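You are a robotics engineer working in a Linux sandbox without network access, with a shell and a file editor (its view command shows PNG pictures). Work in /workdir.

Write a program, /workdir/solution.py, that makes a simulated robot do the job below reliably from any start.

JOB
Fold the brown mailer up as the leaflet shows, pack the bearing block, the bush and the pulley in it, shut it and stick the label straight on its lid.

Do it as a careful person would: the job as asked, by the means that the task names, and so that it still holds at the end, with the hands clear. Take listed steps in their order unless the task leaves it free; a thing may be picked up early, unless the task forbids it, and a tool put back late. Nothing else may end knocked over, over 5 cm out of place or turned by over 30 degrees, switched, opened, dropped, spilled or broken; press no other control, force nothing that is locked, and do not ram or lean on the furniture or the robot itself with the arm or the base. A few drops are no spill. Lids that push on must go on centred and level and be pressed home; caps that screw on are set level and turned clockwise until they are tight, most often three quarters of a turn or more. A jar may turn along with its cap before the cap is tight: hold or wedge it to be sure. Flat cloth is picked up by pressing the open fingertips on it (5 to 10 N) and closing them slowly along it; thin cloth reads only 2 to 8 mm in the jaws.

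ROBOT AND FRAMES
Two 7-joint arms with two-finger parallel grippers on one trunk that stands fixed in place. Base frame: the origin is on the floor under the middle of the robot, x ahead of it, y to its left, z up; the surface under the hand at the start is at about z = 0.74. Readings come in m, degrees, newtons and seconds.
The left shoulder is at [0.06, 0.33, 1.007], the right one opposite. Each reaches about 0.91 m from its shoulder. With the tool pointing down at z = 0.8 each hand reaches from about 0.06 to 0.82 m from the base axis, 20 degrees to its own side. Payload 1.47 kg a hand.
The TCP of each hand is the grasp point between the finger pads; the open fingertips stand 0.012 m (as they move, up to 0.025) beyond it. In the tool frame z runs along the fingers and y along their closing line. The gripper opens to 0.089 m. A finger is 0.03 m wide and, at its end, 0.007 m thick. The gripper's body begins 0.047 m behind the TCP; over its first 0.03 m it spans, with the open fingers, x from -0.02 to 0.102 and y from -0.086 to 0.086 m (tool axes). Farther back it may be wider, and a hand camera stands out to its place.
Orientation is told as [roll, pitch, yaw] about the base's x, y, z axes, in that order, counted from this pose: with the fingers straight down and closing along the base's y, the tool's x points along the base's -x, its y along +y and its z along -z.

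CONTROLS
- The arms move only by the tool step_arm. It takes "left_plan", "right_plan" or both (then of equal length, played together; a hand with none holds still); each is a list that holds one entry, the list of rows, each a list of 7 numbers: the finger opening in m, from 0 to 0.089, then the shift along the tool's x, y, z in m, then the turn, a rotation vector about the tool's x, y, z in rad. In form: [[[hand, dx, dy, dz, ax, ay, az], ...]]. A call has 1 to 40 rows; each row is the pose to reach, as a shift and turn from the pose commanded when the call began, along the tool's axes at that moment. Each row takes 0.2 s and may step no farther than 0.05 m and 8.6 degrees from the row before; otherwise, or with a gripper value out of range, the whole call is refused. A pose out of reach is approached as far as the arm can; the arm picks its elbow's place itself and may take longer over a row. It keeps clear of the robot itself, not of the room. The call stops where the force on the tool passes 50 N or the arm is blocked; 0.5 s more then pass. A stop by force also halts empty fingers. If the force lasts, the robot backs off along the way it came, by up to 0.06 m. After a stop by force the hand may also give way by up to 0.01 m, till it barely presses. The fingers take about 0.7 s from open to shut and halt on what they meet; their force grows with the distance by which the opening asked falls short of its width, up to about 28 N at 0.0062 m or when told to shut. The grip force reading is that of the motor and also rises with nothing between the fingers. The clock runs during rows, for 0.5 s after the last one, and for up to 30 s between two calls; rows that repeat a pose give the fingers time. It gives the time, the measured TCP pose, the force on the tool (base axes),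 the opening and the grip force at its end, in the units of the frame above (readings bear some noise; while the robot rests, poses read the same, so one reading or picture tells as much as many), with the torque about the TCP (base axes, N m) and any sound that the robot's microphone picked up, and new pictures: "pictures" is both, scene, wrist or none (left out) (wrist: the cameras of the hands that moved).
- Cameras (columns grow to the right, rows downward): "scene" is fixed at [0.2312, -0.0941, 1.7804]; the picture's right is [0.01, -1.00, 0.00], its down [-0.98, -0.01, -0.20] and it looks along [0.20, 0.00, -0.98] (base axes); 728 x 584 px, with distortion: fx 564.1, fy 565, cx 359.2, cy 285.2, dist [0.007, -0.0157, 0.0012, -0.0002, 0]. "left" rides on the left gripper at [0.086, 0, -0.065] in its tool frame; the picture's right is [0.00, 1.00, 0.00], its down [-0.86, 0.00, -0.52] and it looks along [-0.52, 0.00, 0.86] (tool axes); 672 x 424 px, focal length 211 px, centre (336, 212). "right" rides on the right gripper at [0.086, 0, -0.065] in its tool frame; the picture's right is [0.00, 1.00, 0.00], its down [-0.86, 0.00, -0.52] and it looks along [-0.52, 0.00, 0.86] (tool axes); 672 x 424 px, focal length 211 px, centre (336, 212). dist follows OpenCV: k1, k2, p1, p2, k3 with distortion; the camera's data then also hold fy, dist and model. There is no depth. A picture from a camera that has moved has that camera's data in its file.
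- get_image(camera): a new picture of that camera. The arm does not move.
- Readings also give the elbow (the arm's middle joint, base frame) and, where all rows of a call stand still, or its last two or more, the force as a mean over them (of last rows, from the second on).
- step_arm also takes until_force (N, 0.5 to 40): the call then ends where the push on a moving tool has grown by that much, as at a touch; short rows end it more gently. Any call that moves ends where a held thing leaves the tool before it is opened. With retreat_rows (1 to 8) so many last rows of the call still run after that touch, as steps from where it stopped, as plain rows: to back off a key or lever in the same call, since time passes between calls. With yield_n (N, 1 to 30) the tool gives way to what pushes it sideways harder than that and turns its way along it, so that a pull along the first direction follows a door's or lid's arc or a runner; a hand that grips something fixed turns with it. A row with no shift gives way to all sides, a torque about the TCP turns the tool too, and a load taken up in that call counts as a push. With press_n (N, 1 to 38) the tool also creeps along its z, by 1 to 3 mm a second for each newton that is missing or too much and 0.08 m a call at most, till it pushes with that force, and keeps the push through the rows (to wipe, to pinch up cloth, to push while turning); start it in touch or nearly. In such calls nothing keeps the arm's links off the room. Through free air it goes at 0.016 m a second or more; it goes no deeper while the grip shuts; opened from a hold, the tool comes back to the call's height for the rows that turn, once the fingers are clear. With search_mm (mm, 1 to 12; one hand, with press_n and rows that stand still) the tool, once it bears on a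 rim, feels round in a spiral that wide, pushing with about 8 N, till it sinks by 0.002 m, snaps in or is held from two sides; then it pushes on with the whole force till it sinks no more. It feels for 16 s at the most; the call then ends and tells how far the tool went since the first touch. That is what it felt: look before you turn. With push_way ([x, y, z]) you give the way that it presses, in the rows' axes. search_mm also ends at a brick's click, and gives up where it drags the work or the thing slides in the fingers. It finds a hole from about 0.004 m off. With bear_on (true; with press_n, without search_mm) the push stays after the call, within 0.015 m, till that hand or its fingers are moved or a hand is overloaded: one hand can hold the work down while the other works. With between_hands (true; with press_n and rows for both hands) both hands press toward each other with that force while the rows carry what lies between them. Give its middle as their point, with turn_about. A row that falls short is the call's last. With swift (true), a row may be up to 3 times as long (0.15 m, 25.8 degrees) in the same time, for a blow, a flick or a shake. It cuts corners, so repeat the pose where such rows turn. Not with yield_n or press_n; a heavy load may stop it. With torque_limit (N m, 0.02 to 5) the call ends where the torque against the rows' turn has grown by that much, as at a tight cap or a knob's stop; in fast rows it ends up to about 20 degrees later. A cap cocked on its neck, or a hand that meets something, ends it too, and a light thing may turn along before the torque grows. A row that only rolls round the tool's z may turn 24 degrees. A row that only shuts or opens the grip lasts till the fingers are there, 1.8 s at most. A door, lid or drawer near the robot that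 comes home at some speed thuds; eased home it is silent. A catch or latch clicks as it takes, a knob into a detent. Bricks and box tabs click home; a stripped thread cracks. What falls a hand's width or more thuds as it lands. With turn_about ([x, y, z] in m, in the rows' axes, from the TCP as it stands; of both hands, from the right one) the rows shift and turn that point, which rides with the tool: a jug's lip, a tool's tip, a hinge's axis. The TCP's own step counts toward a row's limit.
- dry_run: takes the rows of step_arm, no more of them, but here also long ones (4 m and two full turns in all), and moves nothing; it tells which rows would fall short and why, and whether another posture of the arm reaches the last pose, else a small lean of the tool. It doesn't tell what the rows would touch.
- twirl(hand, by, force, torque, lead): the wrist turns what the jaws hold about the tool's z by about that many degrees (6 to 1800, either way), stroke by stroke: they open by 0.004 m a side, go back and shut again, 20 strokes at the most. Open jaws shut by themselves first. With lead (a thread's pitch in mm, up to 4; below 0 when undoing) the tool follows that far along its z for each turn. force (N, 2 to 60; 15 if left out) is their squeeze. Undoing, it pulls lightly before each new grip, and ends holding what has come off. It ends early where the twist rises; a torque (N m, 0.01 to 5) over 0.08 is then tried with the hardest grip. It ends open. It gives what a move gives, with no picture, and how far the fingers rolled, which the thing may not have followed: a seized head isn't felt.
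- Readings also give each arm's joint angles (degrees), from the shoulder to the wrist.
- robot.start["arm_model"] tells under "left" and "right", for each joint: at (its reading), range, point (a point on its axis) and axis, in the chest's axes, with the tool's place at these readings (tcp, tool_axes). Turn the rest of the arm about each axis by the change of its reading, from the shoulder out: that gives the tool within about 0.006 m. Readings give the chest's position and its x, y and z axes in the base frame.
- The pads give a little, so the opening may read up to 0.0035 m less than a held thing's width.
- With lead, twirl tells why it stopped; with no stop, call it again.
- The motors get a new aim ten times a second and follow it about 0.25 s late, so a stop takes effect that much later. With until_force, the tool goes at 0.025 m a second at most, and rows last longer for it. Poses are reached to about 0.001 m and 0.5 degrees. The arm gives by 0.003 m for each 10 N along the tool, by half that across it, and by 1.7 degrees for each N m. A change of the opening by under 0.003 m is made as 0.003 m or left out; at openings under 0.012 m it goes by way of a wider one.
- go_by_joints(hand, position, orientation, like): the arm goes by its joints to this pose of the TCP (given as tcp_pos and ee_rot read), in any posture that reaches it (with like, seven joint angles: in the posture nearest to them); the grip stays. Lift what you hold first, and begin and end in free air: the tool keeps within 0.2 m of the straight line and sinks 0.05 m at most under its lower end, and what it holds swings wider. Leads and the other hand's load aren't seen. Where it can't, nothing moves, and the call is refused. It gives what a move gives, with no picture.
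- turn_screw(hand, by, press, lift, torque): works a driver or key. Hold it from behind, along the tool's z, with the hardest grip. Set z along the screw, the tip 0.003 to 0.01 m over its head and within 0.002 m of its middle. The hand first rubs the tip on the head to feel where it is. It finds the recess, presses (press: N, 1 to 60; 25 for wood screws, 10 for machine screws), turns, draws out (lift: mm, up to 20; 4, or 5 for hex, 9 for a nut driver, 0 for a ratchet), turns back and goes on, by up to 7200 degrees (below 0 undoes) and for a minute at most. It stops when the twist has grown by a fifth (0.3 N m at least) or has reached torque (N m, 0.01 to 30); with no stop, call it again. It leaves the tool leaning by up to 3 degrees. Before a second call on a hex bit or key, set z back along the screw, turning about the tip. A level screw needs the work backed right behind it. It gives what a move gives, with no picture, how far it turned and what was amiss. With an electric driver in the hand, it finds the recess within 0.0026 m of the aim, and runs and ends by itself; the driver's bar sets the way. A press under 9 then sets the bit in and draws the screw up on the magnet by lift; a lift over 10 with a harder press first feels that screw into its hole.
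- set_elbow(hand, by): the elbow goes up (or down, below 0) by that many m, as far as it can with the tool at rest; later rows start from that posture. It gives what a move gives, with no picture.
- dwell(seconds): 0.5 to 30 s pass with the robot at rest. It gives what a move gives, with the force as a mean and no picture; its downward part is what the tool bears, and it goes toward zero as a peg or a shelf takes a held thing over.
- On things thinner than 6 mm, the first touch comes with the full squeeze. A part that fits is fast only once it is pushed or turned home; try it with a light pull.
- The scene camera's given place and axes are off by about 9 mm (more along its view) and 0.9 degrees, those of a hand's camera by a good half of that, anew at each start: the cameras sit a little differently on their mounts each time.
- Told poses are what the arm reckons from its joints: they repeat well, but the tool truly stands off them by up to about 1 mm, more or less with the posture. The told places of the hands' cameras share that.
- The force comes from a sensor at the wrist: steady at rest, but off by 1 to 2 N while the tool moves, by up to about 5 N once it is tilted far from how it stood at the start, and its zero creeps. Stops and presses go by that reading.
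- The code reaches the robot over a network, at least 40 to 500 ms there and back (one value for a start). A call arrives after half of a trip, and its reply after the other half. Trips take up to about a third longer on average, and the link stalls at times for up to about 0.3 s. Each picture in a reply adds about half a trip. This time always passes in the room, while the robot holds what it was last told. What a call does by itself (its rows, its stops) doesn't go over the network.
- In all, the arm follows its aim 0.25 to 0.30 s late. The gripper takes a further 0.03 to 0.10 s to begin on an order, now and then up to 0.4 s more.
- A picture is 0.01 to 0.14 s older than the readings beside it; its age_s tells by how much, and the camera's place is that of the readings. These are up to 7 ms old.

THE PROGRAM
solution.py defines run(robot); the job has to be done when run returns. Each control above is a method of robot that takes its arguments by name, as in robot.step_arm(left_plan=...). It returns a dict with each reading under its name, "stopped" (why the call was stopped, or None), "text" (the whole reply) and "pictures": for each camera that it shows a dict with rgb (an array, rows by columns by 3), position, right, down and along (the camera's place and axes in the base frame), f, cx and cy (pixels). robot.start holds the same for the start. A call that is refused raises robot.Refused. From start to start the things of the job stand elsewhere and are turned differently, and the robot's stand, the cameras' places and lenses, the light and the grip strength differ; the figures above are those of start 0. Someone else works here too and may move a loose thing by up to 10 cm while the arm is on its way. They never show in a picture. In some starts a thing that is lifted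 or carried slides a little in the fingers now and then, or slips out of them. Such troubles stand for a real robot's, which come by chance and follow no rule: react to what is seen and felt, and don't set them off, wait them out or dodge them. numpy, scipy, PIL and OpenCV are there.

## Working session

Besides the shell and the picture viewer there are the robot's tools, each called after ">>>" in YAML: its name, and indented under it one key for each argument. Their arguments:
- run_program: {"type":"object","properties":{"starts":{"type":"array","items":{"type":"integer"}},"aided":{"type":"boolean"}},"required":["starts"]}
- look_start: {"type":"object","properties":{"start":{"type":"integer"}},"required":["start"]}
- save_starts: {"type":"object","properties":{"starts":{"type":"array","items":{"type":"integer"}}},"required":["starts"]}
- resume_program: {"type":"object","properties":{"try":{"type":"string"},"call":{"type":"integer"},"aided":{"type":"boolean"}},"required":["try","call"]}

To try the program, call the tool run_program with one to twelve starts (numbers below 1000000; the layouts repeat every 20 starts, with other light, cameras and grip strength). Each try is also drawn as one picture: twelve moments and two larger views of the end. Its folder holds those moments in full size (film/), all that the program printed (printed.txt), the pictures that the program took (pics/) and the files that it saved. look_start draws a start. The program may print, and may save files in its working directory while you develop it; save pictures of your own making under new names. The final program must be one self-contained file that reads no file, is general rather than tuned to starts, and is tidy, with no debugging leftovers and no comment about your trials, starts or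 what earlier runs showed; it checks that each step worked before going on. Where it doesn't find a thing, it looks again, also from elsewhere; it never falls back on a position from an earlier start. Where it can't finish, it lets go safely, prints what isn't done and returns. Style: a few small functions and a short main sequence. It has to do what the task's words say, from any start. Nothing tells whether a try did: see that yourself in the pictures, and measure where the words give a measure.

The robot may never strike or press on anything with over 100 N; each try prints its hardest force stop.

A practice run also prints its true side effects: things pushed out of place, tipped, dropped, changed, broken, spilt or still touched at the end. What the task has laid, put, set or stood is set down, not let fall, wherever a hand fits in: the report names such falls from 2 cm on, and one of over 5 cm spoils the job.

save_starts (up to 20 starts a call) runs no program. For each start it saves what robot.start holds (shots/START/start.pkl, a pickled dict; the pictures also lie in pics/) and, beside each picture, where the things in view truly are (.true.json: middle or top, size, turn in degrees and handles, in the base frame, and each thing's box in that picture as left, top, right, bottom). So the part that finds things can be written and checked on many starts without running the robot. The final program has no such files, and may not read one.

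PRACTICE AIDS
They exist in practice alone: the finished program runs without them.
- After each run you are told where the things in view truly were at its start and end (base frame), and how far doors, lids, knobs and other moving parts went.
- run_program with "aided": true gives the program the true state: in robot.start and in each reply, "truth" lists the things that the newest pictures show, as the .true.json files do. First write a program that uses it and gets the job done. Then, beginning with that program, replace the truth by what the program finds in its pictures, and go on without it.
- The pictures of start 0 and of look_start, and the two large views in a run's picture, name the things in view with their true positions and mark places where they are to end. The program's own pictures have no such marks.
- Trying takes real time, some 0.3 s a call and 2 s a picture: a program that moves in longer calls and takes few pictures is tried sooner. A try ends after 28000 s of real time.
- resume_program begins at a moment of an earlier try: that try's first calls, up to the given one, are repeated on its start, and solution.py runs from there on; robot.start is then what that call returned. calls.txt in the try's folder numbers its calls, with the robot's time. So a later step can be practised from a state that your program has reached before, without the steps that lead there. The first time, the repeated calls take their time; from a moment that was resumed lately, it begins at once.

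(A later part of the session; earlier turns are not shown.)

>>> run_program:
  starts: [23,24,25,26,27,30]
  aided: true

```text
start 23: the program ran to its end; ended at 702 s after 270 calls; force stops 1, the hardest at 50 N; side effects: ship box left back ear is still touched; picture: runs/115_start23/film.png
truly, at the start (base frame, m): brown mailer middle [0.386, -0.068, 0.741], turned -94.0 degrees; bearing block middle [0.295, 0.192, 0.748], turned 160.0 degrees; brown mailer inside top [0.39, -0.068, 0.743], turned -94.0 degrees; bush middle [0.443, 0.233, 0.748], turned -167.0 degrees; pulley middle [0.587, 0.106, 0.748], turned 22.0 degrees; label middle [0.448, -0.363, 0.815], turned -109.0 degrees; brown mailer right back ear middle [0.462, -0.192, 0.741], turned to 0.0 degrees (shut 90.0, open 0.0); brown mailer back wall middle [0.471, -0.073, 0.741], turned to -0.0 degrees (shut 90.0, open 0.0); brown mailer right outer wall middle [0.377, -0.198, 0.741], turned to -0.0 degrees (shut 90.0, open 0.0); brown mailer right wall top middle [0.375, -0.232, 0.741], turned to 0.0 degrees (shut 90.0, open 0.0); brown mailer right lid wing middle [0.548, -0.189, 0.741], turned to 0.0 degrees (shut 90.0, open 0.0); brown mailer lid middle [0.555, -0.079, 0.741], turned to -0.0 degrees (shut 90.0, open 0.0); brown mailer right inner wall middle [0.373, -0.266, 0.741], turned to 0.0 degrees (shut 90.0, open 0.0); brown mailer right front ear middle [0.294, -0.181, 0.741], turned to -0.0 degrees (shut 90.0, open 0.0); brown mailer left inner wall middle [0.399, 0.131, 0.741], turned to 0.0 degrees (shut 90.0, open 0.0); brown mailer front wall middle [0.301, -0.062, 0.741], turned to 0.0 degrees (shut 90.0, open 0.0)
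truly, at the end (base frame, m): brown mailer middle [0.218, -0.003, 0.741], turned 89.0 degrees; bearing block middle [0.283, 0.35, 0.748], turned 180.0 degrees; brown mailer inside top [0.214, -0.003, 0.742], turned 89.0 degrees; bush middle [0.439, 0.37, 0.748], turned -166.0 degrees; pulley middle [0.593, 0.37, 0.748], turned 22.0 degrees; label middle [0.448, -0.363, 0.815], turned -109.0 degrees; brown mailer right front ear middle [0.276, 0.114, 0.774], turned to -0.8 degrees (shut 90.0, open 0.0); brown mailer left front ear middle [0.273, -0.123, 0.774], turned to -0.8 degrees (shut 90.0, open 0.0); label feeder middle [0.496, -0.379, 0.777], turned -109.0 degrees; brown mailer right inner wall middle [0.221, 0.196, 0.741], turned to -0.1 degrees (shut 90.0, open 0.0); brown mailer right wall top middle [0.22, 0.161, 0.741], turned to 0.0 degrees (shut 90.0, open 0.0); brown mailer left inner wall middle [0.215, -0.203, 0.741], turned to 0.4 degrees (shut 90.0, open 0.0); brown mailer right lid wing middle [0.155, 0.108, 0.854], turned to 1.2 degrees (shut 90.0, open 0.0); brown mailer left wall top middle [0.215, -0.168, 0.741], turned to -0.4 degrees (shut 90.0, open 0.0); brown mailer right outer wall middle [0.22, 0.127, 0.741], turned to 0.0 degrees (shut 90.0, open 0.0); brown mailer left lid wing middle [0.152, -0.113, 0.854], turned to 0.1 degrees (shut 90.0, open 0.0)
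truly, parts that move: brown mailer right back ear turns from 90 (shut) to 0 (open) degrees: 0 at the start, -52.5 to 0.7 on the way, -28.2 at the end; brown mailer back wall turns from 90 (shut) to 0 (open) degrees: -0 at the start, -0 to 154.3 on the way, 87.4 at the end; brown mailer right outer wall turns from 90 (shut) to 0 (open) degrees: -0 at the start, -0 to 3 on the way, 0 at the end; brown mailer right wall top turns from 90 (shut) to 0 (open) degrees: 0 at the start, 0 to 0.3 on the way, 0 at the end; brown mailer right lid wing turns from 90 (shut) to 0 (open) degrees: 0 at the start, -1.3 to 1.5 on the way, 1.2 at the end; brown mailer lid turns from 90 (shut) to 0 (open) degrees: -0 at the start, -0.2 to 2.1 on the way, 0.4 at the end; brown mailer right inner wall turns from 90 (shut) to 0 (open) degrees: 0 at the start, -0.1 to 0 on the way, -0.1 at the end; brown mailer right front ear turns from 90 (shut) to 0 (open) degrees: -0 at the start, -1 to 0.1 on the way, -0.8 at the end
survey err [ 0.1 -0.4] 0.2 [0.85, 0.87, 0.74, 0.74, 0.83, 0.89] [-0.1 -2.1 -6.7  0.3 -0.3 -0. ] [-2.7 -3.7  5.1 -0.3  0.9  0.5]
start the creases: the fingertips found no hold
start the creases: the arm was stopped: stopped in row 2 (right hand): the force on the tool passed its limit at 50 N (the readings are from after the stop); the commanded pose is now the measured one
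152 t=361 LOOK inspect<stand_walls [0.55, 0.58] BAD at [455.   10.   91.3] tilt 25 err [-0.4 -4.8 -0.2] fw=26/81 bw=28/1
197 t=533 LOOK confirm<hold [0.05] BAD at [222.   -5.   88.9] tilt 4 err [  14.9 -225.7    5.5] fw=85/83 bw=93/93
206 t=562 LOOK inspect<fold_ears [0.05, 0.13] BAD at [221.   -5.   88.9] tilt 4 err [  14.9 -226.7    5.5] fw=85/83 bw=93/-99 feL=88/-1 beL=88/-99
209 t=567 LOOK inspect<fold_ears [0.37, 0.3] BAD at [221.   -5.   88.9] tilt 4 err [-4.   3.2 -0.3] fw=85/83 bw=93/-99 feL=88/-1 beL=8/-99
fold the ears in: a pose is out of reach
221 t=595 LOOK inspect<fold_ears [0.28, 0.22] BAD at [220.   -5.   88.3] tilt 3 err [-0.8  1.5  0.1] fw=84/88 bw=90/-99 feL=88/-1 beL=0/-99
fold the ears in: a pose is out of reach
234 t=624 LOOK inspect<fold_ears [0.2, 0.22] BAD at [219.   -5.   88.9] tilt 3 err [-0.6 -0.3 -0.5] fw=84/86 bw=90/-99 feL=88/-1 beL=0/-99
237 t=629 LOOK inspect<fold_ears [0.27, 0.32] BAD at [219.   -5.   88.9] tilt 3 err [-2.2  1.6 -0.2] fw=83/86 bw=88/-99 feL=88/-1 beL=0/-99
242 t=641 LOOK confirm<hold [0.19] BAD at [219.   -4.   88.9] tilt 1 err [-3.2  1.6 -0.2] fw=83/83 bw=88/89 feL=88/-1 beR=0/-27 beL=0/-99
fold the ears in: a pose is out of reach
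249 t=657 LOOK inspect<fold_ears [0.2, 0.21] BAD at [218.   -4.   88.9] tilt 3 err [-3.2  0.6 -0.2] fw=83/86 bw=88/-99 feL=88/-1 beL=0/-99
252 t=662 LOOK inspect<fold_ears [0.29, 0.26] BAD at [218.   -4.   88.9] tilt 3 err [0.1 1.7 0.1] fw=83/86 bw=88/-99 feL=88/-1 beL=0/-99
fold the ears in: a pose is out of reach
266 t=694 LOOK inspect<fold_ears [0.28, 0.28] BAD at [218.   -3.   89.4] tilt 3 err [-0.6  1.4 -0.4] fw=67/86 bw=88/-99 feL=88/-1 beL=0/-99
Gave up: could not fold the ears in. Not done: fold the mailer, pack the parts, shut the lid, stick the label on.
steps intplac@39 thecrea@87 bacwall@152 frowall@178 earin@191 end@270
label [-357.7 -233.6] yaw -18 [0.815, 0.816]

start 24: the program ran to its end; ended at 352 s after 174 calls; force stops 0; side effects: none; picture: runs/115_start24/film.png
truly, at the start (base frame, m): brown mailer middle [0.404, 0.135, 0.741], turned -104.0 degrees; bearing block middle [0.618, 0.259, 0.748], turned -12.0 degrees; brown mailer inside top [0.407, 0.134, 0.743], turned -104.0 degrees; bush middle [0.514, 0.471, 0.748], turned -173.0 degrees; pulley middle [0.353, 0.366, 0.748], turned 162.0 degrees; label middle [0.559, -0.231, 0.815], turned -73.0 degrees; brown mailer right back ear middle [0.457, -0.001, 0.741], turned to 0.0 degrees (shut 90.0, open 0.0); brown mailer right lid wing middle [0.542, -0.013, 0.741], turned to 0.0 degrees (shut 90.0, open 0.0); brown mailer back wall middle [0.487, 0.114, 0.741], turned to -0.0 degrees (shut 90.0, open 0.0); brown mailer right outer wall middle [0.373, 0.008, 0.741], turned to -0.0 degrees (shut 90.0, open 0.0); brown mailer right wall top middle [0.364, -0.026, 0.741], turned to 0.0 degrees (shut 90.0, open 0.0); brown mailer lid middle [0.568, 0.094, 0.741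], turned to -0.0 degrees (shut 90.0, open 0.0); brown mailer right inner wall middle [0.356, -0.059, 0.741], turned to 0.0 degrees (shut 90.0, open 0.0); brown mailer right front ear middle [0.294, 0.039, 0.741], turned to -0.0 degrees (shut 90.0, open 0.0); brown mailer tuck flap middle [0.646, 0.075, 0.741], turned to -0.0 degrees (shut 90.0, open 0.0); brown mailer front wall middle [0.321, 0.155, 0.741], turned to 0.0 degrees (shut 90.0, open 0.0)
truly, at the end (base frame, m): brown mailer middle [0.467, 0.163, 0.742], turned 90.0 degrees; bearing block middle [0.622, 0.52, 0.748], turned 0.0 degrees; brown mailer inside top [0.463, 0.163, 0.743], turned 90.0 degrees; bush middle [0.428, 0.52, 0.748], turned -173.0 degrees; pulley middle [0.332, 0.56, 0.748], turned 163.0 degrees; label middle [0.559, -0.231, 0.815], turned -73.0 degrees; brown mailer right inner wall middle [0.466, 0.362, 0.742], turned to -0.0 degrees (shut 90.0, open 0.0); brown mailer right wall top middle [0.467, 0.328, 0.742], turned to 0.1 degrees (shut 90.0, open 0.0); brown mailer left inner wall middle [0.469, -0.036, 0.742], turned to 0.3 degrees (shut 90.0, open 0.0); brown mailer right front ear middle [0.546, 0.282, 0.758], turned to 0.0 degrees (shut 90.0, open 0.0); brown mailer left wall top middle [0.468, -0.002, 0.742], turned to -0.3 degrees (shut 90.0, open 0.0); brown mailer right outer wall middle [0.467, 0.293, 0.742], turned to 0.2 degrees (shut 90.0, open 0.0); brown mailer left front ear middle [0.548, 0.045, 0.758], turned to -0.0 degrees (shut 90.0, open 0.0); brown mailer left outer wall middle [0.468, 0.033, 0.742], turned to 0.0 degrees (shut 90.0, open 0.0); brown mailer right back ear middle [0.385, 0.281, 0.754], turned to 0.6 degrees (shut 90.0, open 0.0); brown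 mailer left back ear middle [0.387, 0.044, 0.754], turned to 0.1 degrees (shut 90.0, open 0.0)
truly, parts that move: brown mailer right back ear turns from 90 (shut) to 0 (open) degrees: 0 at the start, 0 to 0.7 on the way, 0.6 at the end; brown mailer right lid wing turns from 90 (shut) to 0 (open) degrees: 0 at the start, 0 to 0.5 on the way, 0.5 at the end; brown mailer back wall turns from 90 (shut) to 0 (open) degrees: -0 at the start, -0 to 69.7 on the way, 24.1 at the end; brown mailer right outer wall turns from 90 (shut) to 0 (open) degrees: -0 at the start, -0.1 to 2.9 on the way, 0.2 at the end; brown mailer right wall top turns from 90 (shut) to 0 (open) degrees: 0 at the start, 0 to 0.1 on the way, 0.1 at the end; brown mailer lid turns from 90 (shut) to 0 (open) degrees: -0 at the start, -0.1 to 0.3 on the way, -0.1 at the end; brown mailer right inner wall turns from 90 (shut) to 0 (open) degrees: 0 at the start, 0 to 0 on the way, -0 at the end; brown mailer right front ear turns from 90 (shut) to 0 (open) degrees: -0 at the start, -0 to -0 on the way, 0 at the end
survey err [ 0.1 -0.3] 0.2 [0.79, 0.85, 0.77, 0.66, 0.84, 0.8] [ 4.  -2.3  4.7 -0.3 -0.3 -0.2] [ 2.3  4.7  1.9  0.3 -0.1 -0.1]
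stand back: a pose is out of reach
stand the back wall: a pose is out of reach
stand the back wall: a pose is out of reach
stand the back wall: a pose is out of reach
stand the back wall: a pose is out of reach
stand the back wall: a pose is out of reach
Gave up: could not stand the back wall. Not done: fold the mailer, pack the parts, shut the lid, stick the label on.
steps intplac@39 thecrea@79 bacwall@110 end@174
label [-394.9  -88.1] yaw 16 [0.815, 0.816]

start 25: the program ran to its end; ended at 1115 s after 474 calls; force stops 1, the hardest at 55 N; side effects: none; picture: runs/115_start25/film.png
truly, at the start (base frame, m): brown mailer middle [0.485, -0.013, 0.741], turned -73.0 degrees; bearing block middle [0.387, 0.309, 0.748], turned -117.0 degrees; brown mailer inside top [0.489, -0.011, 0.743], turned -73.0 degrees; bush middle [0.554, 0.287, 0.748], turned 137.0 degrees; pulley middle [0.643, 0.234, 0.748], turned -88.0 degrees; label middle [0.573, -0.361, 0.815], turned -52.0 degrees; brown mailer left inner wall middle [0.427, 0.178, 0.741], turned to 0.0 degrees (shut 90.0, open 0.0); brown mailer left wall top middle [0.437, 0.145, 0.741], turned to 0.0 degrees (shut 90.0, open 0.0); brown mailer left outer wall middle [0.447, 0.112, 0.741], turned to -0.0 degrees (shut 90.0, open 0.0); brown mailer left back ear middle [0.531, 0.125, 0.741], turned to 0.0 degrees (shut 90.0, open 0.0); brown mailer right front ear middle [0.439, -0.151, 0.741], turned to -0.0 degrees (shut 90.0, open 0.0); brown mailer left front ear middle [0.37, 0.077, 0.741], turned to -0.0 degrees (shut 90.0, open 0.0); brown mailer front wall middle [0.403, -0.037, 0.741], turned to 0.0 degrees (shut 90.0, open 0.0); brown mailer right outer wall middle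 [0.522, -0.137, 0.741], turned to -0.0 degrees (shut 90.0, open 0.0); brown mailer left lid wing middle [0.615, 0.142, 0.741], turned to 0.0 degrees (shut 90.0, open 0.0); brown mailer right wall top middle [0.533, -0.17, 0.741], turned to 0.0 degrees (shut 90.0, open 0.0)
truly, at the end (base frame, m): label middle [0.468, 0.115, 0.804], turned -98.0 degrees; brown mailer right wall top middle [0.478, 0.194, 0.805], turned to 89.1 degrees (shut 90.0, open 0.0); brown mailer left wall top middle [0.455, 0.005, 0.805], turned to 85.6 degrees (shut 90.0, open 0.0); brown mailer right outer wall middle [0.478, 0.197, 0.773], turned to 89.6 degrees (shut 90.0, open 0.0); brown mailer right lid wing middle [0.475, 0.185, 0.779], turned to 92.4 degrees (shut 90.0, open 0.0); brown mailer left outer wall middle [0.455, 0.002, 0.773], turned to 89.6 degrees (shut 90.0, open 0.0); brown mailer right inner wall middle [0.477, 0.19, 0.774], turned to 90.2 degrees (shut 90.0, open 0.0); brown mailer left lid wing middle [0.455, 0.014, 0.779], turned to 91.9 degrees (shut 90.0, open 0.0); brown mailer left inner wall middle [0.456, 0.009, 0.774], turned to 93.7 degrees (shut 90.0, open 0.0); brown mailer lid middle [0.466, 0.1, 0.802], turned to 91.3 degrees (shut 90.0, open 0.0); brown mailer front wall middle [0.52, 0.093, 0.773], turned to 89.2 degrees (shut 90.0, open 0.0); brown mailer tuck flap middle [0.517, 0.093, 0.772], turned to 88.3 degrees (shut 90.0, open 0.0); brown mailer back wall middle [0.413, 0.106, 0.773], turned to 91.2 degrees (shut 90.0, open 0.0); label feeder middle [0.612, -0.33, 0.777], turned -52.0 degrees; leaflet middle [0.931, -0.093, 0.873], turned -87.0 degrees
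truly, parts that move: brown mailer left inner wall turns from 90 (shut) to 0 (open) degrees: 0 at the start, 0 to 133 on the way, 93.7 at the end; brown mailer left wall top turns from 90 (shut) to 0 (open) degrees: 0 at the start, -0.6 to 90.3 on the way, 85.6 at the end; brown mailer left outer wall turns from 90 (shut) to 0 (open) degrees: -0 at the start, -0.4 to 90.5 on the way, 89.6 at the end; brown mailer left back ear turns from 90 (shut) to 0 (open) degrees: 0 at the start, -20.3 to 163.9 on the way, 89.5 at the end; brown mailer right front ear turns from 90 (shut) to 0 (open) degrees: -0 at the start, -1 to 163.4 on the way, 89.5 at the end; brown mailer left front ear turns from 90 (shut) to 0 (open) degrees: -0 at the start, -7.7 to 163.1 on the way, 89.5 at the end; brown mailer front wall turns from 90 (shut) to 0 (open) degrees: 0 at the start, 0 to 140.1 on the way, 89.2 at the end; brown mailer right outer wall turns from 90 (shut) to 0 (open) degrees: -0 at the start, -0 to 91.3 on the way, 89.6 at the end
survey err [ 0.1 -0.4] 0.2 [0.86, 0.86, 0.74, 0.75, 0.85, 0.86] [-2.4  2.9 -1.7  0.4  0.5 -0.3] [ 2.8 -3.4  2.8  0.4  0.1 -0.3]
lock a side wall: the arm was stopped: stopped in row 7 (left hand): the force on the tool passed its limit at 55 N (the readings are from after the stop); the commanded pose is now the measured one
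pack the bush: it slipped out
The mailer is folded, packed, shut and labelled.
steps intplac@39 thecrea@78 bacwall@108 frowall@121 earin@133 earin@148 sidwall@163 sidwall@235 beabloc@265 thebush@285 thepull@332 thetuck@361 thewing@371 thewing@381 thelid@391 thelid@405 labon@434 end@474
label [15.1 -0.2] yaw -1 [0.802, 0.806]

start 26: the program ran to its end; ended at 952 s after 429 calls; force stops 0; side effects: none; picture: runs/115_start26/film.png
truly, at the start (base frame, m): brown mailer middle [0.453, 0.035, 0.741], turned -140.0 degrees; bearing block middle [0.382, 0.26, 0.748], turned -55.0 degrees; brown mailer inside top [0.455, 0.032, 0.743], turned -140.0 degrees; bush middle [0.472, 0.285, 0.748], turned -31.0 degrees; pulley middle [0.623, 0.231, 0.748], turned 140.0 degrees; label middle [0.443, -0.448, 0.815], turned -106.0 degrees; brown mailer left front ear middle [0.491, 0.175, 0.741], turned to -0.0 degrees (shut 90.0, open 0.0); brown mailer front wall middle [0.398, 0.101, 0.741], turned to 0.0 degrees (shut 90.0, open 0.0); brown mailer right back ear middle [0.415, -0.106, 0.741], turned to 0.0 degrees (shut 90.0, open 0.0); brown mailer right outer wall middle [0.352, -0.048, 0.741], turned to -0.0 degrees (shut 90.0, open 0.0); brown mailer right wall top middle [0.325, -0.07, 0.741], turned to 0.0 degrees (shut 90.0, open 0.0); brown mailer right inner wall middle [0.299, -0.092, 0.741], turned to 0.0 degrees (shut 90.0, open 0.0); brown mailer left outer wall middle [0.553, 0.118, 0.741], turned to -0.0 degrees (shut 90.0, open 0.0); brown mailer left wall top middle [0.58, 0.14, 0.741], turned to 0.0 degrees (shut 90.0, open 0.0); brown mailer left inner wall middle [0.606, 0.162, 0.741], turned to 0.0 degrees (shut 90.0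, open 0.0); brown mailer right lid wing middle [0.476, -0.166, 0.741], turned to 0.0 degrees (shut 90.0, open 0.0)
truly, at the end (base frame, m): brown mailer middle [0.469, -0.018, 0.741], turned 95.0 degrees; pulley middle [0.482, -0.061, 0.751], turned 142.0 degrees; label middle [0.443, -0.448, 0.815], turned -106.0 degrees; brown mailer left lid wing middle [0.48, -0.104, 0.817], turned to 91.7 degrees (shut 90.0, open 0.0); brown mailer right lid wing middle [0.465, 0.068, 0.817], turned to 91.2 degrees (shut 90.0, open 0.0); brown mailer left wall top middle [0.477, -0.113, 0.805], turned to 87.5 degrees (shut 90.0, open 0.0); brown mailer right wall top middle [0.461, 0.077, 0.805], turned to 85.2 degrees (shut 90.0, open 0.0); brown mailer left outer wall middle [0.477, -0.116, 0.773], turned to 89.6 degrees (shut 90.0, open 0.0); brown mailer right outer wall middle [0.461, 0.08, 0.773], turned to 89.6 degrees (shut 90.0, open 0.0); brown mailer left inner wall middle [0.477, -0.109, 0.774], turned to 91.8 degrees (shut 90.0, open 0.0); brown mailer tuck flap middle [0.528, -0.013, 0.861], turned to 47.7 degrees (shut 90.0, open 0.0); brown mailer lid middle [0.459, -0.019, 0.836], turned to 52.6 degrees (shut 90.0, open 0.0); brown mailer front wall middle [0.522, -0.014, 0.773], turned to 90.8 degrees (shut 90.0, open 0.0); label feeder middle [0.491, -0.462, 0.777], turned -106.0 degrees; leaflet middle [0.873, 0.079, 0.873], turned -93.0 degrees
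truly, parts that move: brown mailer left front ear turns from 90 (shut) to 0 (open) degrees: -0 at the start, -8.2 to 162.3 on the way, 89.5 at the end; brown mailer front wall turns from 90 (shut) to 0 (open) degrees: 0 at the start, 0 to 140.4 on the way, 90.8 at the end; brown mailer right back ear turns from 90 (shut) to 0 (open) degrees: 0 at the start, -16.1 to 165 on the way, 89.5 at the end; brown mailer right outer wall turns from 90 (shut) to 0 (open) degrees: -0 at the start, -0 to 90.4 on the way, 89.6 at the end; brown mailer right wall top turns from 90 (shut) to 0 (open) degrees: 0 at the start, -0.1 to 87.6 on the way, 85.2 at the end; brown mailer right inner wall turns from 90 (shut) to 0 (open) degrees: 0 at the start, 0 to 131 on the way, 94.2 at the end; brown mailer left outer wall turns from 90 (shut) to 0 (open) degrees: -0 at the start, -1 to 90.4 on the way, 89.6 at the end; brown mailer left wall top turns from 90 (shut) to 0 (open) degrees: 0 at the start, -0.6 to 92.6 on the way, 87.5 at the end
survey err [-1.  -0.1] -0.2 [0.82, 0.82, 0.84, 0.82, 0.89, 0.79] [-2.7  1.4 -7.2  0.6  0.1 -0. ] [-3.6 -6.3  4.8 -0.6  0.4  0.2]
Gave up: could not shut the lid. Not done: shut the lid, stick the label on.
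steps intplac@39 thecrea@95 bacwall@124 frowall@137 earin@149 earin@165 sidwall@180 sidwall@223 beabloc@253 thebush@273 thepull@293 thetuck@322 thewing@334 thewing@345 thelid@355 end@429
label [-426.6   60.2] yaw -21 [0.815, 0.816]

start 27: the program ran to its end; ended at 831 s after 401 calls; force stops 1, the hardest at 53 N; side effects: none; picture: runs/115_start27/film.png
truly, at the start (base frame, m): brown mailer middle [0.413, 0.144, 0.741], turned -58.0 degrees; bearing block middle [0.47, 0.55, 0.748], turned -89.0 degrees; brown mailer inside top [0.416, 0.146, 0.743], turned -58.0 degrees; bush middle [0.34, 0.58, 0.748], turned -97.0 degrees; pulley middle [0.451, 0.467, 0.748], turned 1.0 degrees; label middle [0.407, -0.296, 0.815], turned -68.0 degrees; brown mailer right outer wall middle [0.482, 0.033, 0.741], turned to -0.0 degrees (shut 90.0, open 0.0); brown mailer right wall top middle [0.5, 0.004, 0.741], turned to 0.0 degrees (shut 90.0, open 0.0); brown mailer right front ear middle [0.404, -0.002, 0.741], turned to -0.0 degrees (shut 90.0, open 0.0); brown mailer right inner wall middle [0.518, -0.025, 0.741], turned to 0.0 degrees (shut 90.0, open 0.0); brown mailer right back ear middle [0.547, 0.087, 0.741], turned to 0.0 degrees (shut 90.0, open 0.0); brown mailer front wall middle [0.34, 0.098, 0.741], turned to 0.0 degrees (shut 90.0, open 0.0); brown mailer back wall middle [0.485, 0.189, 0.741], turned to -0.0 degrees (shut 90.0, open 0.0); brown mailer right lid wing middle [0.615, 0.14, 0.741], turned to 0.0 degrees (shut 90.0, open 0.0); brown mailer left inner wall middle [0.307, 0.313, 0.741], turned to 0.0 degrees (shut 90.0, open 0.0); brown mailer lid middle [0.557, 0.233, 0.741], turned to -0.0 degrees (shut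 90.0, open 0.0)
truly, at the end (base frame, m): label middle [0.459, 0.143, 0.804], turned -95.0 degrees; brown mailer right wall top middle [0.465, 0.223, 0.805], turned to 88.0 degrees (shut 90.0, open 0.0); brown mailer left wall top middle [0.451, 0.034, 0.805], turned to 86.5 degrees (shut 90.0, open 0.0); brown mailer right outer wall middle [0.465, 0.227, 0.773], turned to 89.6 degrees (shut 90.0, open 0.0); brown mailer left outer wall middle [0.451, 0.03, 0.773], turned to 89.6 degrees (shut 90.0, open 0.0); brown mailer right lid wing middle [0.463, 0.215, 0.779], turned to 91.2 degrees (shut 90.0, open 0.0); brown mailer left lid wing middle [0.451, 0.042, 0.779], turned to 90.9 degrees (shut 90.0, open 0.0); brown mailer right inner wall middle [0.465, 0.22, 0.774], turned to 91.3 degrees (shut 90.0, open 0.0); brown mailer left inner wall middle [0.452, 0.037, 0.774], turned to 92.9 degrees (shut 90.0, open 0.0); brown mailer lid middle [0.458, 0.129, 0.802], turned to 91.3 degrees (shut 90.0, open 0.0); brown mailer front wall middle [0.513, 0.125, 0.773], turned to 89.2 degrees (shut 90.0, open 0.0); label feeder middle [0.453, -0.277, 0.777], turned -68.0 degrees; brown mailer back wall middle [0.405, 0.132, 0.773], turned to 91.2 degrees (shut 90.0, open 0.0); leaflet middle [0.819, 0.165, 0.873], turned -91.0 degrees
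truly, parts that move: brown mailer right outer wall turns from 90 (shut) to 0 (open) degrees: -0 at the start, -0.1 to 91.3 on the way, 89.6 at the end; brown mailer right wall top turns from 90 (shut) to 0 (open) degrees: 0 at the start, -0.2 to 91.4 on the way, 88 at the end; brown mailer right front ear turns from 90 (shut) to 0 (open) degrees: -0 at the start, -1 to 162.4 on the way, 89.5 at the end; brown mailer right inner wall turns from 90 (shut) to 0 (open) degrees: 0 at the start, 0 to 108.2 on the way, 91.3 at the end; brown mailer right back ear turns from 90 (shut) to 0 (open) degrees: 0 at the start, -18.5 to 164.4 on the way, 89.5 at the end; brown mailer front wall turns from 90 (shut) to 0 (open) degrees: 0 at the start, 0 to 139.9 on the way, 89.2 at the end; brown mailer back wall turns from 90 (shut) to 0 (open) degrees: -0 at the start, -0 to 144.3 on the way, 91.2 at the end; brown mailer right lid wing turns from 90 (shut) to 0 (open) degrees: 0 at the start, 0 to 172 on the way, 91.2 at the end
survey err [-0.3 -0. ] 0.1 [0.94, 0.87, 0.85, 0.81, 0.9, 0.87] [-1.7  2.8  1.  -0.6 -0.6  0.2] [-6.1  2.5 -0.3  0.2  0.2 -0.2]
57 t=118 LOOK inspect<stand_walls [0.6, 0.63] BAD at [460.  118.   90.6] tilt 24 err [ 0.5 -4.3 -0.1] fw=25/79 bw=28/1
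lock a side wall: the arm was stopped: stopped in row 7 (left hand): the force on the tool passed its limit at 53 N (the readings are from after the stop); the commanded pose is now the measured one
The mailer is folded, packed, shut and labelled.
steps intplac@6 thecrea@26 bacwall@57 frowall@71 earin@83 earin@98 sidwall@113 sidwall@190 beabloc@219 thebush@240 thepull@260 thetuck@289 thewing@299 thewing@309 thelid@319 thelid@333 labon@361 end@401
label [14. -0.] yaw -1 [0.802, 0.806]

start 30: the program ran to its end; ended at 872 s after 417 calls; force stops 1, the hardest at 50 N; side effects: none; picture: runs/115_start30/film.png
truly, at the start (base frame, m): brown mailer middle [0.51, -0.021, 0.741], turned -50.0 degrees; bearing block middle [0.502, 0.297, 0.748], turned 162.0 degrees; brown mailer inside top [0.513, -0.019, 0.743], turned -50.0 degrees; bush middle [0.575, 0.397, 0.748], turned 177.0 degrees; pulley middle [0.629, 0.259, 0.748], turned 34.0 degrees; label middle [0.432, -0.436, 0.815], turned -97.0 degrees; brown mailer front wall middle [0.444, -0.076, 0.741], turned to 0.0 degrees (shut 90.0, open 0.0); brown mailer right front ear middle [0.521, -0.166, 0.741], turned to -0.0 degrees (shut 90.0, open 0.0); brown mailer left lid wing middle [0.57, 0.172, 0.741], turned to 0.0 degrees (shut 90.0, open 0.0); brown mailer right outer wall middle [0.593, -0.121, 0.741], turned to -0.0 degrees (shut 90.0, open 0.0); brown mailer left front ear middle [0.369, 0.017, 0.741], turned to -0.0 degrees (shut 90.0, open 0.0); brown mailer right wall top middle [0.615, -0.148, 0.741], turned to 0.0 degrees (shut 90.0, open 0.0); brown mailer left back ear middle [0.499, 0.124, 0.741], turned to 0.0 degrees (shut 90.0, open 0.0); brown mailer left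 inner wall middle [0.383, 0.132, 0.741], turned to 0.0 degrees (shut 90.0, open 0.0); brown mailer right inner wall middle [0.637, -0.175, 0.741], turned to 0.0 degrees (shut 90.0, open 0.0); brown mailer left outer wall middle [0.427, 0.079, 0.741], turned to -0.0 degrees (shut 90.0, open 0.0)
truly, at the end (base frame, m): label middle [0.479, 0.022, 0.804], turned -92.0 degrees; brown mailer right wall top middle [0.481, 0.093, 0.805], turned to 85.6 degrees (shut 90.0, open 0.0); brown mailer left wall top middle [0.473, -0.097, 0.805], turned to 87.8 degrees (shut 90.0, open 0.0); brown mailer left outer wall middle [0.473, -0.1, 0.773], turned to 89.6 degrees (shut 90.0, open 0.0); brown mailer right outer wall middle [0.481, 0.097, 0.773], turned to 89.6 degrees (shut 90.0, open 0.0); brown mailer left lid wing middle [0.473, -0.088, 0.779], turned to 91.5 degrees (shut 90.0, open 0.0); brown mailer right inner wall middle [0.481, 0.09, 0.774], turned to 93.7 degrees (shut 90.0, open 0.0); brown mailer left inner wall middle [0.474, -0.093, 0.774], turned to 91.5 degrees (shut 90.0, open 0.0); brown mailer lid middle [0.477, -0.002, 0.802], turned to 91.4 degrees (shut 90.0, open 0.0); brown mailer front wall middle [0.532, -0.004, 0.773], turned to 89.2 degrees (shut 90.0, open 0.0); brown mailer back wall middle [0.424, 0.0, 0.773], turned to 91.1 degrees (shut 90.0, open 0.0); label feeder middle [0.482, -0.441, 0.777], turned -97.0 degrees; leaflet middle [0.904, -0.069, 0.873], turned -104.0 degrees
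truly, parts that move: brown mailer front wall turns from 90 (shut) to 0 (open) degrees: 0 at the start, 0 to 140.3 on the way, 89.2 at the end; brown mailer right front ear turns from 90 (shut) to 0 (open) degrees: -0 at the start, -0.9 to 161.8 on the way, 89.5 at the end; brown mailer left lid wing turns from 90 (shut) to 0 (open) degrees: 0 at the start, -10.9 to 172 on the way, 91.5 at the end; brown mailer right outer wall turns from 90 (shut) to 0 (open) degrees: -0 at the start, -0 to 90.4 on the way, 89.6 at the end; brown mailer left front ear turns from 90 (shut) to 0 (open) degrees: -0 at the start, -8.1 to 163.1 on the way, 89.5 at the end; brown mailer right wall top turns from 90 (shut) to 0 (open) degrees: 0 at the start, -0.3 to 87.3 on the way, 85.6 at the end; brown mailer left back ear turns from 90 (shut) to 0 (open) degrees: 0 at the start, -20.8 to 166.3 on the way, 89.5 at the end; brown mailer left inner wall turns from 90 (shut) to 0 (open) degrees: 0 at the start, -0.4 to 133.4 on the way, 91.5 at the end
survey err [-0.6  0.1] -0.2 [0.81, 0.91, 0.84, 0.86, 0.89, 0.89] [ 0.7  4.9 -2.7  0.4 -0.7  0.1] [ 2.5  0.8 -5.6  0.  -0.4  0.4]
start the creases: the arm was stopped: stopped in row 2 (right hand): the force on the tool passed its limit at 50 N (the readings are from after the stop); the commanded pose is now the measured one
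105 t=208 LOOK inspect<stand_walls [0.5, 0.51] BAD at [470.   -1.   88.1] tilt 25 err [-0.3 -4.  -0.4] fw=24/79 bw=28/1
The mailer is folded, packed, shut and labelled.
steps intplac@28 thecrea@58 bacwall@105 frowall@117 earin@130 earin@145 sidwall@160 sidwall@202 beabloc@234 thebush@255 thepull@275 thetuck@304 thewing@314 thewing@324 thelid@334 thelid@348 labon@376 end@417
label [24.1 -1. ] yaw 0 [0.802, 0.806]
```

```bash
cd /workdir; ls; wc -l src/*.py; cat src/a_head.py src/b_motion.py
```

```text
__pycache__
dev
ed.py
geo.py
mk.sh
mk2.sh
mk3.sh
mont.py
old
pics
rect.py
runs
shots
solution.py
src
start0
t1.py
t2.py
t3.py
t4.py
t5.py
t6.py
tab.py
   45 src/a_head.py
  237 src/b_motion.py
  293 src/c_see.py
  183 src/d_place.py
  258 src/e_fold.py
  124 src/f_pack.py
   85 src/g_lid.py
  114 src/h_label.py
   28 src/i_main.py
 1367 total
"""Fold a cardboard mailer, pack three parts in it, shut it and label it.

Lengths are in mm and angles in degrees. The mailer's frame has its origin on the table under the
middle of the base panel, x along the box and y toward the lid. A stance is seven numbers: the
place of the fingertips, the turn of the hand, its lean along x and y, and the finger opening.
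"""
import re
from contextlib import suppress
from itertools import takewhile

import cv2
import numpy as np
from scipy.optimize import least_squares
from scipy.spatial.transform import Rotation

TABLE = 740.0
REACH = 695.0  # of a wrist from its shoulder
OUTWARD, AHEAD, INWARD = 0.0, -90.0, -180.0  # where the hand's camera stands out
DOWN = np.diag([-1.0, 1.0, -1.0])


class Trouble(Exception):
    """A step did not work."""


def vec(*values):
    return np.array(values, float)


def heading(angle):
    return vec(np.cos(np.radians(angle)), np.sin(np.radians(angle)))


def rotation(axis, angle):
    return cv2.Rodrigues(np.radians(angle) * np.asarray(axis, float))[0]


def turned(xy, angle):
    return np.asarray(xy, float) @ rotation((0, 0, 1), angle)[:2, :2].T


def wrap(angle, period=360.0):
    return (angle + period / 2) % period - period / 2


# ---------------------------------------------------------------- moving the arms

def tip_length(opening):
    """How far the fingertips stand beyond the TCP."""
    return np.sqrt(55.0 ** 2 - (opening / 2 - 8.9) ** 2) - 29.77


def tool_pose(stance):
    """TCP and tool axes of a stance in the base frame."""
    axes = rotation((-stance[5], stance[4], 0), 1) @ rotation((0, 0, 1), stance[3]) @ DOWN
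    return stance[:3] - axes[:, 2] * tip_length(stance[6]), axes


def natural_joints(side, stance):
    """Joint angles of an unswung posture that comes near a stance."""
    tcp, axes = tool_pose(stance)
    wrist = tcp - 250 * axes[:, 2] - vec(60, -330 * side, 0)
    bearing = np.degrees(np.arctan2(wrist[1], wrist[0]))
    return [side * bearing, 0, 0, 115, 0, 65, np.clip(side * (bearing - stance[3]) - 180, -170, 170)]


def row_count(change, step):
    """How many rows a change of stance takes."""
    lean = np.hypot(*change[4:6])
    shift = np.linalg.norm(change[:3]) + 0.45 * lean + 0.3 * abs(change[6])
    only_rolls = np.abs(np.delete(change, 3)).max() < 1e-6
    return int(max(shift / step, np.hypot(change[3], lean) / (23 if only_rolls else 8.2)) - 1e-6) + 1


class Hand:
    def __init__(self, rig, name):
        self.rig, self.name = rig, name
        self.side = 1 if name == 'right' else -1
        self.shoulder = vec(60, -330 * self.side)
        turn = -self.side * (rig.reply[name + '_joint angles'][6] + 180)
        self.stance = vec(0, 0, 0, turn, 0, 0, np.clip(self.opening(), 0, 89))
        self.zero, self.mount, self.white = np.zeros(3), np.zeros(6), None
        self.resync()

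    def measured(self):
        reply = self.rig.reply
        axes = Rotation.from_euler('xyz', reply[self.name + '_ee_rot'], degrees=True).as_matrix() @ DOWN
        back = -axes[:, 2]
        lean = back[:2] / np.sinc(np.arccos(min(back[2], 1)) / np.pi) * 180 / np.pi
        flat = rotation((lean[1], -lean[0], 0), 1) @ axes @ DOWN
        turn = self.stance[3] + wrap(np.degrees(np.arctan2(flat[1, 0], flat[0, 0])) - self.stance[3])
        tip = 1000 * vec(*reply[self.name + '_tcp_pos']) - back * tip_length(self.stance[6])
        return np.r_[tip, turn, lean, self.stance[6]]

    def resync(self):
        self.stance = self.measured()

    def force(self):
        reply = self.rig.reply
        return vec(*reply.get(self.name + '_mean force', reply[self.name + '_force'])) - self.zero

    def opening(self):
        return 1000 * self.rig.reply[self.name + '_opening']

    def holds(self):
        return self.opening() > self.stance[6] + 3

    def solids(self):
        """The corners of generous shapes round each finger and round the gripper's body."""
        tcp, axes = tool_pose(self.stance)
        pad, tip = self.opening() / 2, tip_length(self.opening())
        finger = vec(*[(x, y, z) for x in (-22, 22) for y, z in ((pad - 6, tip + 6), (pad + 14, tip + 6), (pad / 2 - 6, -55), (pad + 60, -55))])
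        body = np.mgrid[-45:46:90, -55:56:110, -400:-39:360].reshape(3, -1).T
        return tcp + vec(finger, finger * (1, -1, 1), body) @ axes.T

    def shifted(self, x=0, y=0, z=0, opening=None):
        stance = self.stance + vec(x, y, z, 0, 0, 0, 0)
        stance[6] = stance[6] if opening is None else opening
        return stance

    def rows(self, ways, step=45.0):
        """Rows along stances; a way is a stance, or a stance with the longest step toward it."""
        rows, last = [], self.stance
        for way in ways:
            goal, longest = way if isinstance(way, tuple) else (way, step)
            rows += list(np.linspace(last, goal, row_count(goal - last, longest) + 1)[1:])
            last = goal
        return rows

    def go(self, *ways, step=45.0, rest=0, **options):
        rows = self.rows(ways, step)
        return self.rig.play({self: rows + [(rows or [self.stance])[-1]] * rest}, **options)

    def jump(self, stance):
        """Go by the joints, which also brings the arm back to an unswung posture."""
        tcp, axes = tool_pose(np.r_[stance[:6], self.stance[6]])
        self.rig.order(
            self.rig.robot.go_by_joints, hand=self.name, position=(tcp / 1000).tolist(),
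            orientation=Rotation.from_matrix(axes @ DOWN).as_euler('xyz', degrees=True).tolist(),
            like=[float(q) for q in natural_joints(self.side, stance)])
        self.stance = np.r_[stance[:6], self.stance[6]]

    def give(self, force):
        """How far the arm yields to a force on the fingertips."""
        reach = self.stance[:2] - self.shoulder
        axes = rotation((0, 0, 1), np.degrees(np.arctan2(reach[1], reach[0])))
        far = np.linalg.norm(reach) / 500
        return axes @ vec((0.68, 0, 0.36 * far), (0, 0.7 * far ** 2, 0), (0.36 * far, 0, 0.68 * far)) @ axes.T @ force

    def tare(self):
        self.zero = self.zero + self.force()

    def bear(self, force, within):
        """Lean on what the fingertips touch until it pushes back with this force."""
        touch = self.stance[:3]
        for _ in range(4):
            missing = force - self.force()
            if np.linalg.norm(missing) < within:
                return
            self.go(self.shifted(*-self.give(missing)), step=4, rest=2)
            if np.linalg.norm(self.measured()[:3] - touch) > 9:
                raise Trouble('the fingertips found no hold')

    def pushing(self, stance, down):
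        """The stance to ask for so that the fingertips press down there with this force."""
        return stance - np.r_[self.give(vec(0, 0, down)), 0, 0, 0, 0]

    def back_off(self):
        """Take the load off, let go and draw the fingers back along their length."""
        touch = np.r_[self.measured()[:3], self.stance[3:]]
        touch[6] = max(touch[6], 18 * (self.opening() > 1.5))
        back = -tool_pose(touch)[1][:, 2]
        way = np.clip((TABLE + 100 - touch[2]) / max(back[2], 0.1), 0, 110)
        self.go((touch, 10), touch + np.r_[way * back, 0, 0, 0, 0], step=30)

    def astray(self):
        """Whether the elbow has wandered far from its natural place, or the tool from its stance."""
        return abs(self.rig.reply[self.name + '_joint angles'][2]) > 50 or np.abs(self.measured() - self.stance).max() > 1.5


class Rig:
    def __init__(self, robot):
        self.robot, self.reply, self.clicks = robot, robot.start, 0
        self.hands = self.left, self.right = Hand(self, 'left'), Hand(self, 'right')

    def other(self, hand):
        return self.left if hand is self.right else self.right

    def order(self, control, **arguments):
        try:
            self.reply = control(**arguments)
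        except self.robot.Refused as refusal:
            raise Trouble(f'a move was refused: {refusal}')

    def together(self, *ways, **options):
        """Move both hands in step; a way is their stances, or these with the longest step toward them."""
        plans = {hand: [hand.stance] for hand in self.hands}
        for way in ways + ways[-1:]:
            stances, step = way if isinstance(way, tuple) else (way, 45)
            count = max(row_count(stances[hand] - plans[hand][-1], step) for hand in self.hands)
            for hand, rows in plans.items():
                rows += list(np.linspace(rows[-1], stances[hand], count + 1)[1:])
        return self.play({hand: rows[1:] for hand, rows in plans.items()}, **options)

    def play(self, plans, **options):
        """Play rows for one hand or both. Tells whether the call ended at a touch."""
        length = max(len(rows) for rows in plans.values())
        plans = {hand: rows + (rows or [hand.stance])[-1:] * (length - len(rows)) for hand, rows in plans.items()}
        done = 0
        while done < length:
            call = {}
            for hand, rows in plans.items():
                tcp, axes = tool_pose(hand.stance)
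                call[hand.name + '_plan'] = [[
                    [row[6] / 1000, *(axes.T @ (pose[0] - tcp) / 1000), *Rotation.from_matrix(axes.T @ pose[1]).as_rotvec()]
                    for row, pose in ((row, tool_pose(row)) for row in rows[done:done + 40])]]
            call = {key: np.array(plan).tolist() for key, plan in call.items()}
            self.order(self.robot.step_arm, **call, **options)
            self.clicks += ' '.join(re.findall('heard:.*', self.reply['text'])).count('click')
            stopped = self.reply['stopped'] or ''
            short = 'out of reach' in self.reply['text']
            found = re.search(r'row (\d+)', self.reply['text']) if stopped or short else None
            done = done + int(found.group(1)) if found else min(done + 40, length)
            for hand, rows in plans.items():
                hand.stance = rows[done - 1].copy()
            if 'held thing left' in stopped:  # a stop also takes the load off the idle hand
                plans = {hand: plans.get(hand, [hand.stance] * length) for hand in self.hands}
            for hand in self.hands if stopped else plans if short else ():
                hand.resync()
            if short:
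                raise Trouble('a pose is out of reach')
            if 'held thing left' in stopped:
                done -= 1
            elif stopped and 'until_force' in options and 'limit' not in stopped:
                return True
            elif stopped:
                raise Trouble('the arm was stopped: ' + stopped)
        return False


class Frame:
    """A place and a turn on the table. For a hand, x counts toward that hand's own side."""

    def __init__(self, *pose):
        self.pose = vec(*pose)

    @property
    def origin(self):
        return self.pose[:2]

    @property
    def yaw(self):
        return self.pose[2]

    def local(self, xy):
        return turned(xy - self.origin, -self.yaw)

    def point(self, x, y, z=0.0):
        return np.r_[self.origin + turned((x, y), self.yaw), TABLE + z]

    def direction(self, hand, x, y):
        return np.r_[turned((-hand.side * x, y), self.yaw), 0]

    def stance(self, hand, x, y, z, turn, lean=(0, 0), opening=0):
        """The stance whose lowest fingertip corner is at height z; far out, the hand leans to get there."""
        stance = np.r_[self.point(-hand.side * x, y, z), wrap(self.yaw - 90) - hand.side * (270 + turn),
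                       self.direction(hand, *lean)[:2], opening]
        reach = stance[:2] + 4.3 * stance[4:6] - hand.shoulder
        stance[4:6] -= reach * max(0.0, 1 - REACH / np.linalg.norm(reach)) / 4.3
        stance[2] += np.abs(tool_pose(stance)[1][2, :2]) @ (15, 7 + opening / 2)
        return stance

    def centred(self, hand, x, y, z, *rest):
        """The stance with the point between the fingertips at height z."""
        stance = self.stance(hand, x, y, z, *rest)
        stance[2] = TABLE + z
        return stance

    def padded(self, hand, x, z, opening, lean, finger):
        """The stance with the tip of the outer (1) or inner (-1) finger's pad at x and z."""
        x, z = vec(x, z) - finger * opening / 2 * heading(-lean)
        return self.centred(hand, x, 0, z, AHEAD, (lean, 0), opening)
```

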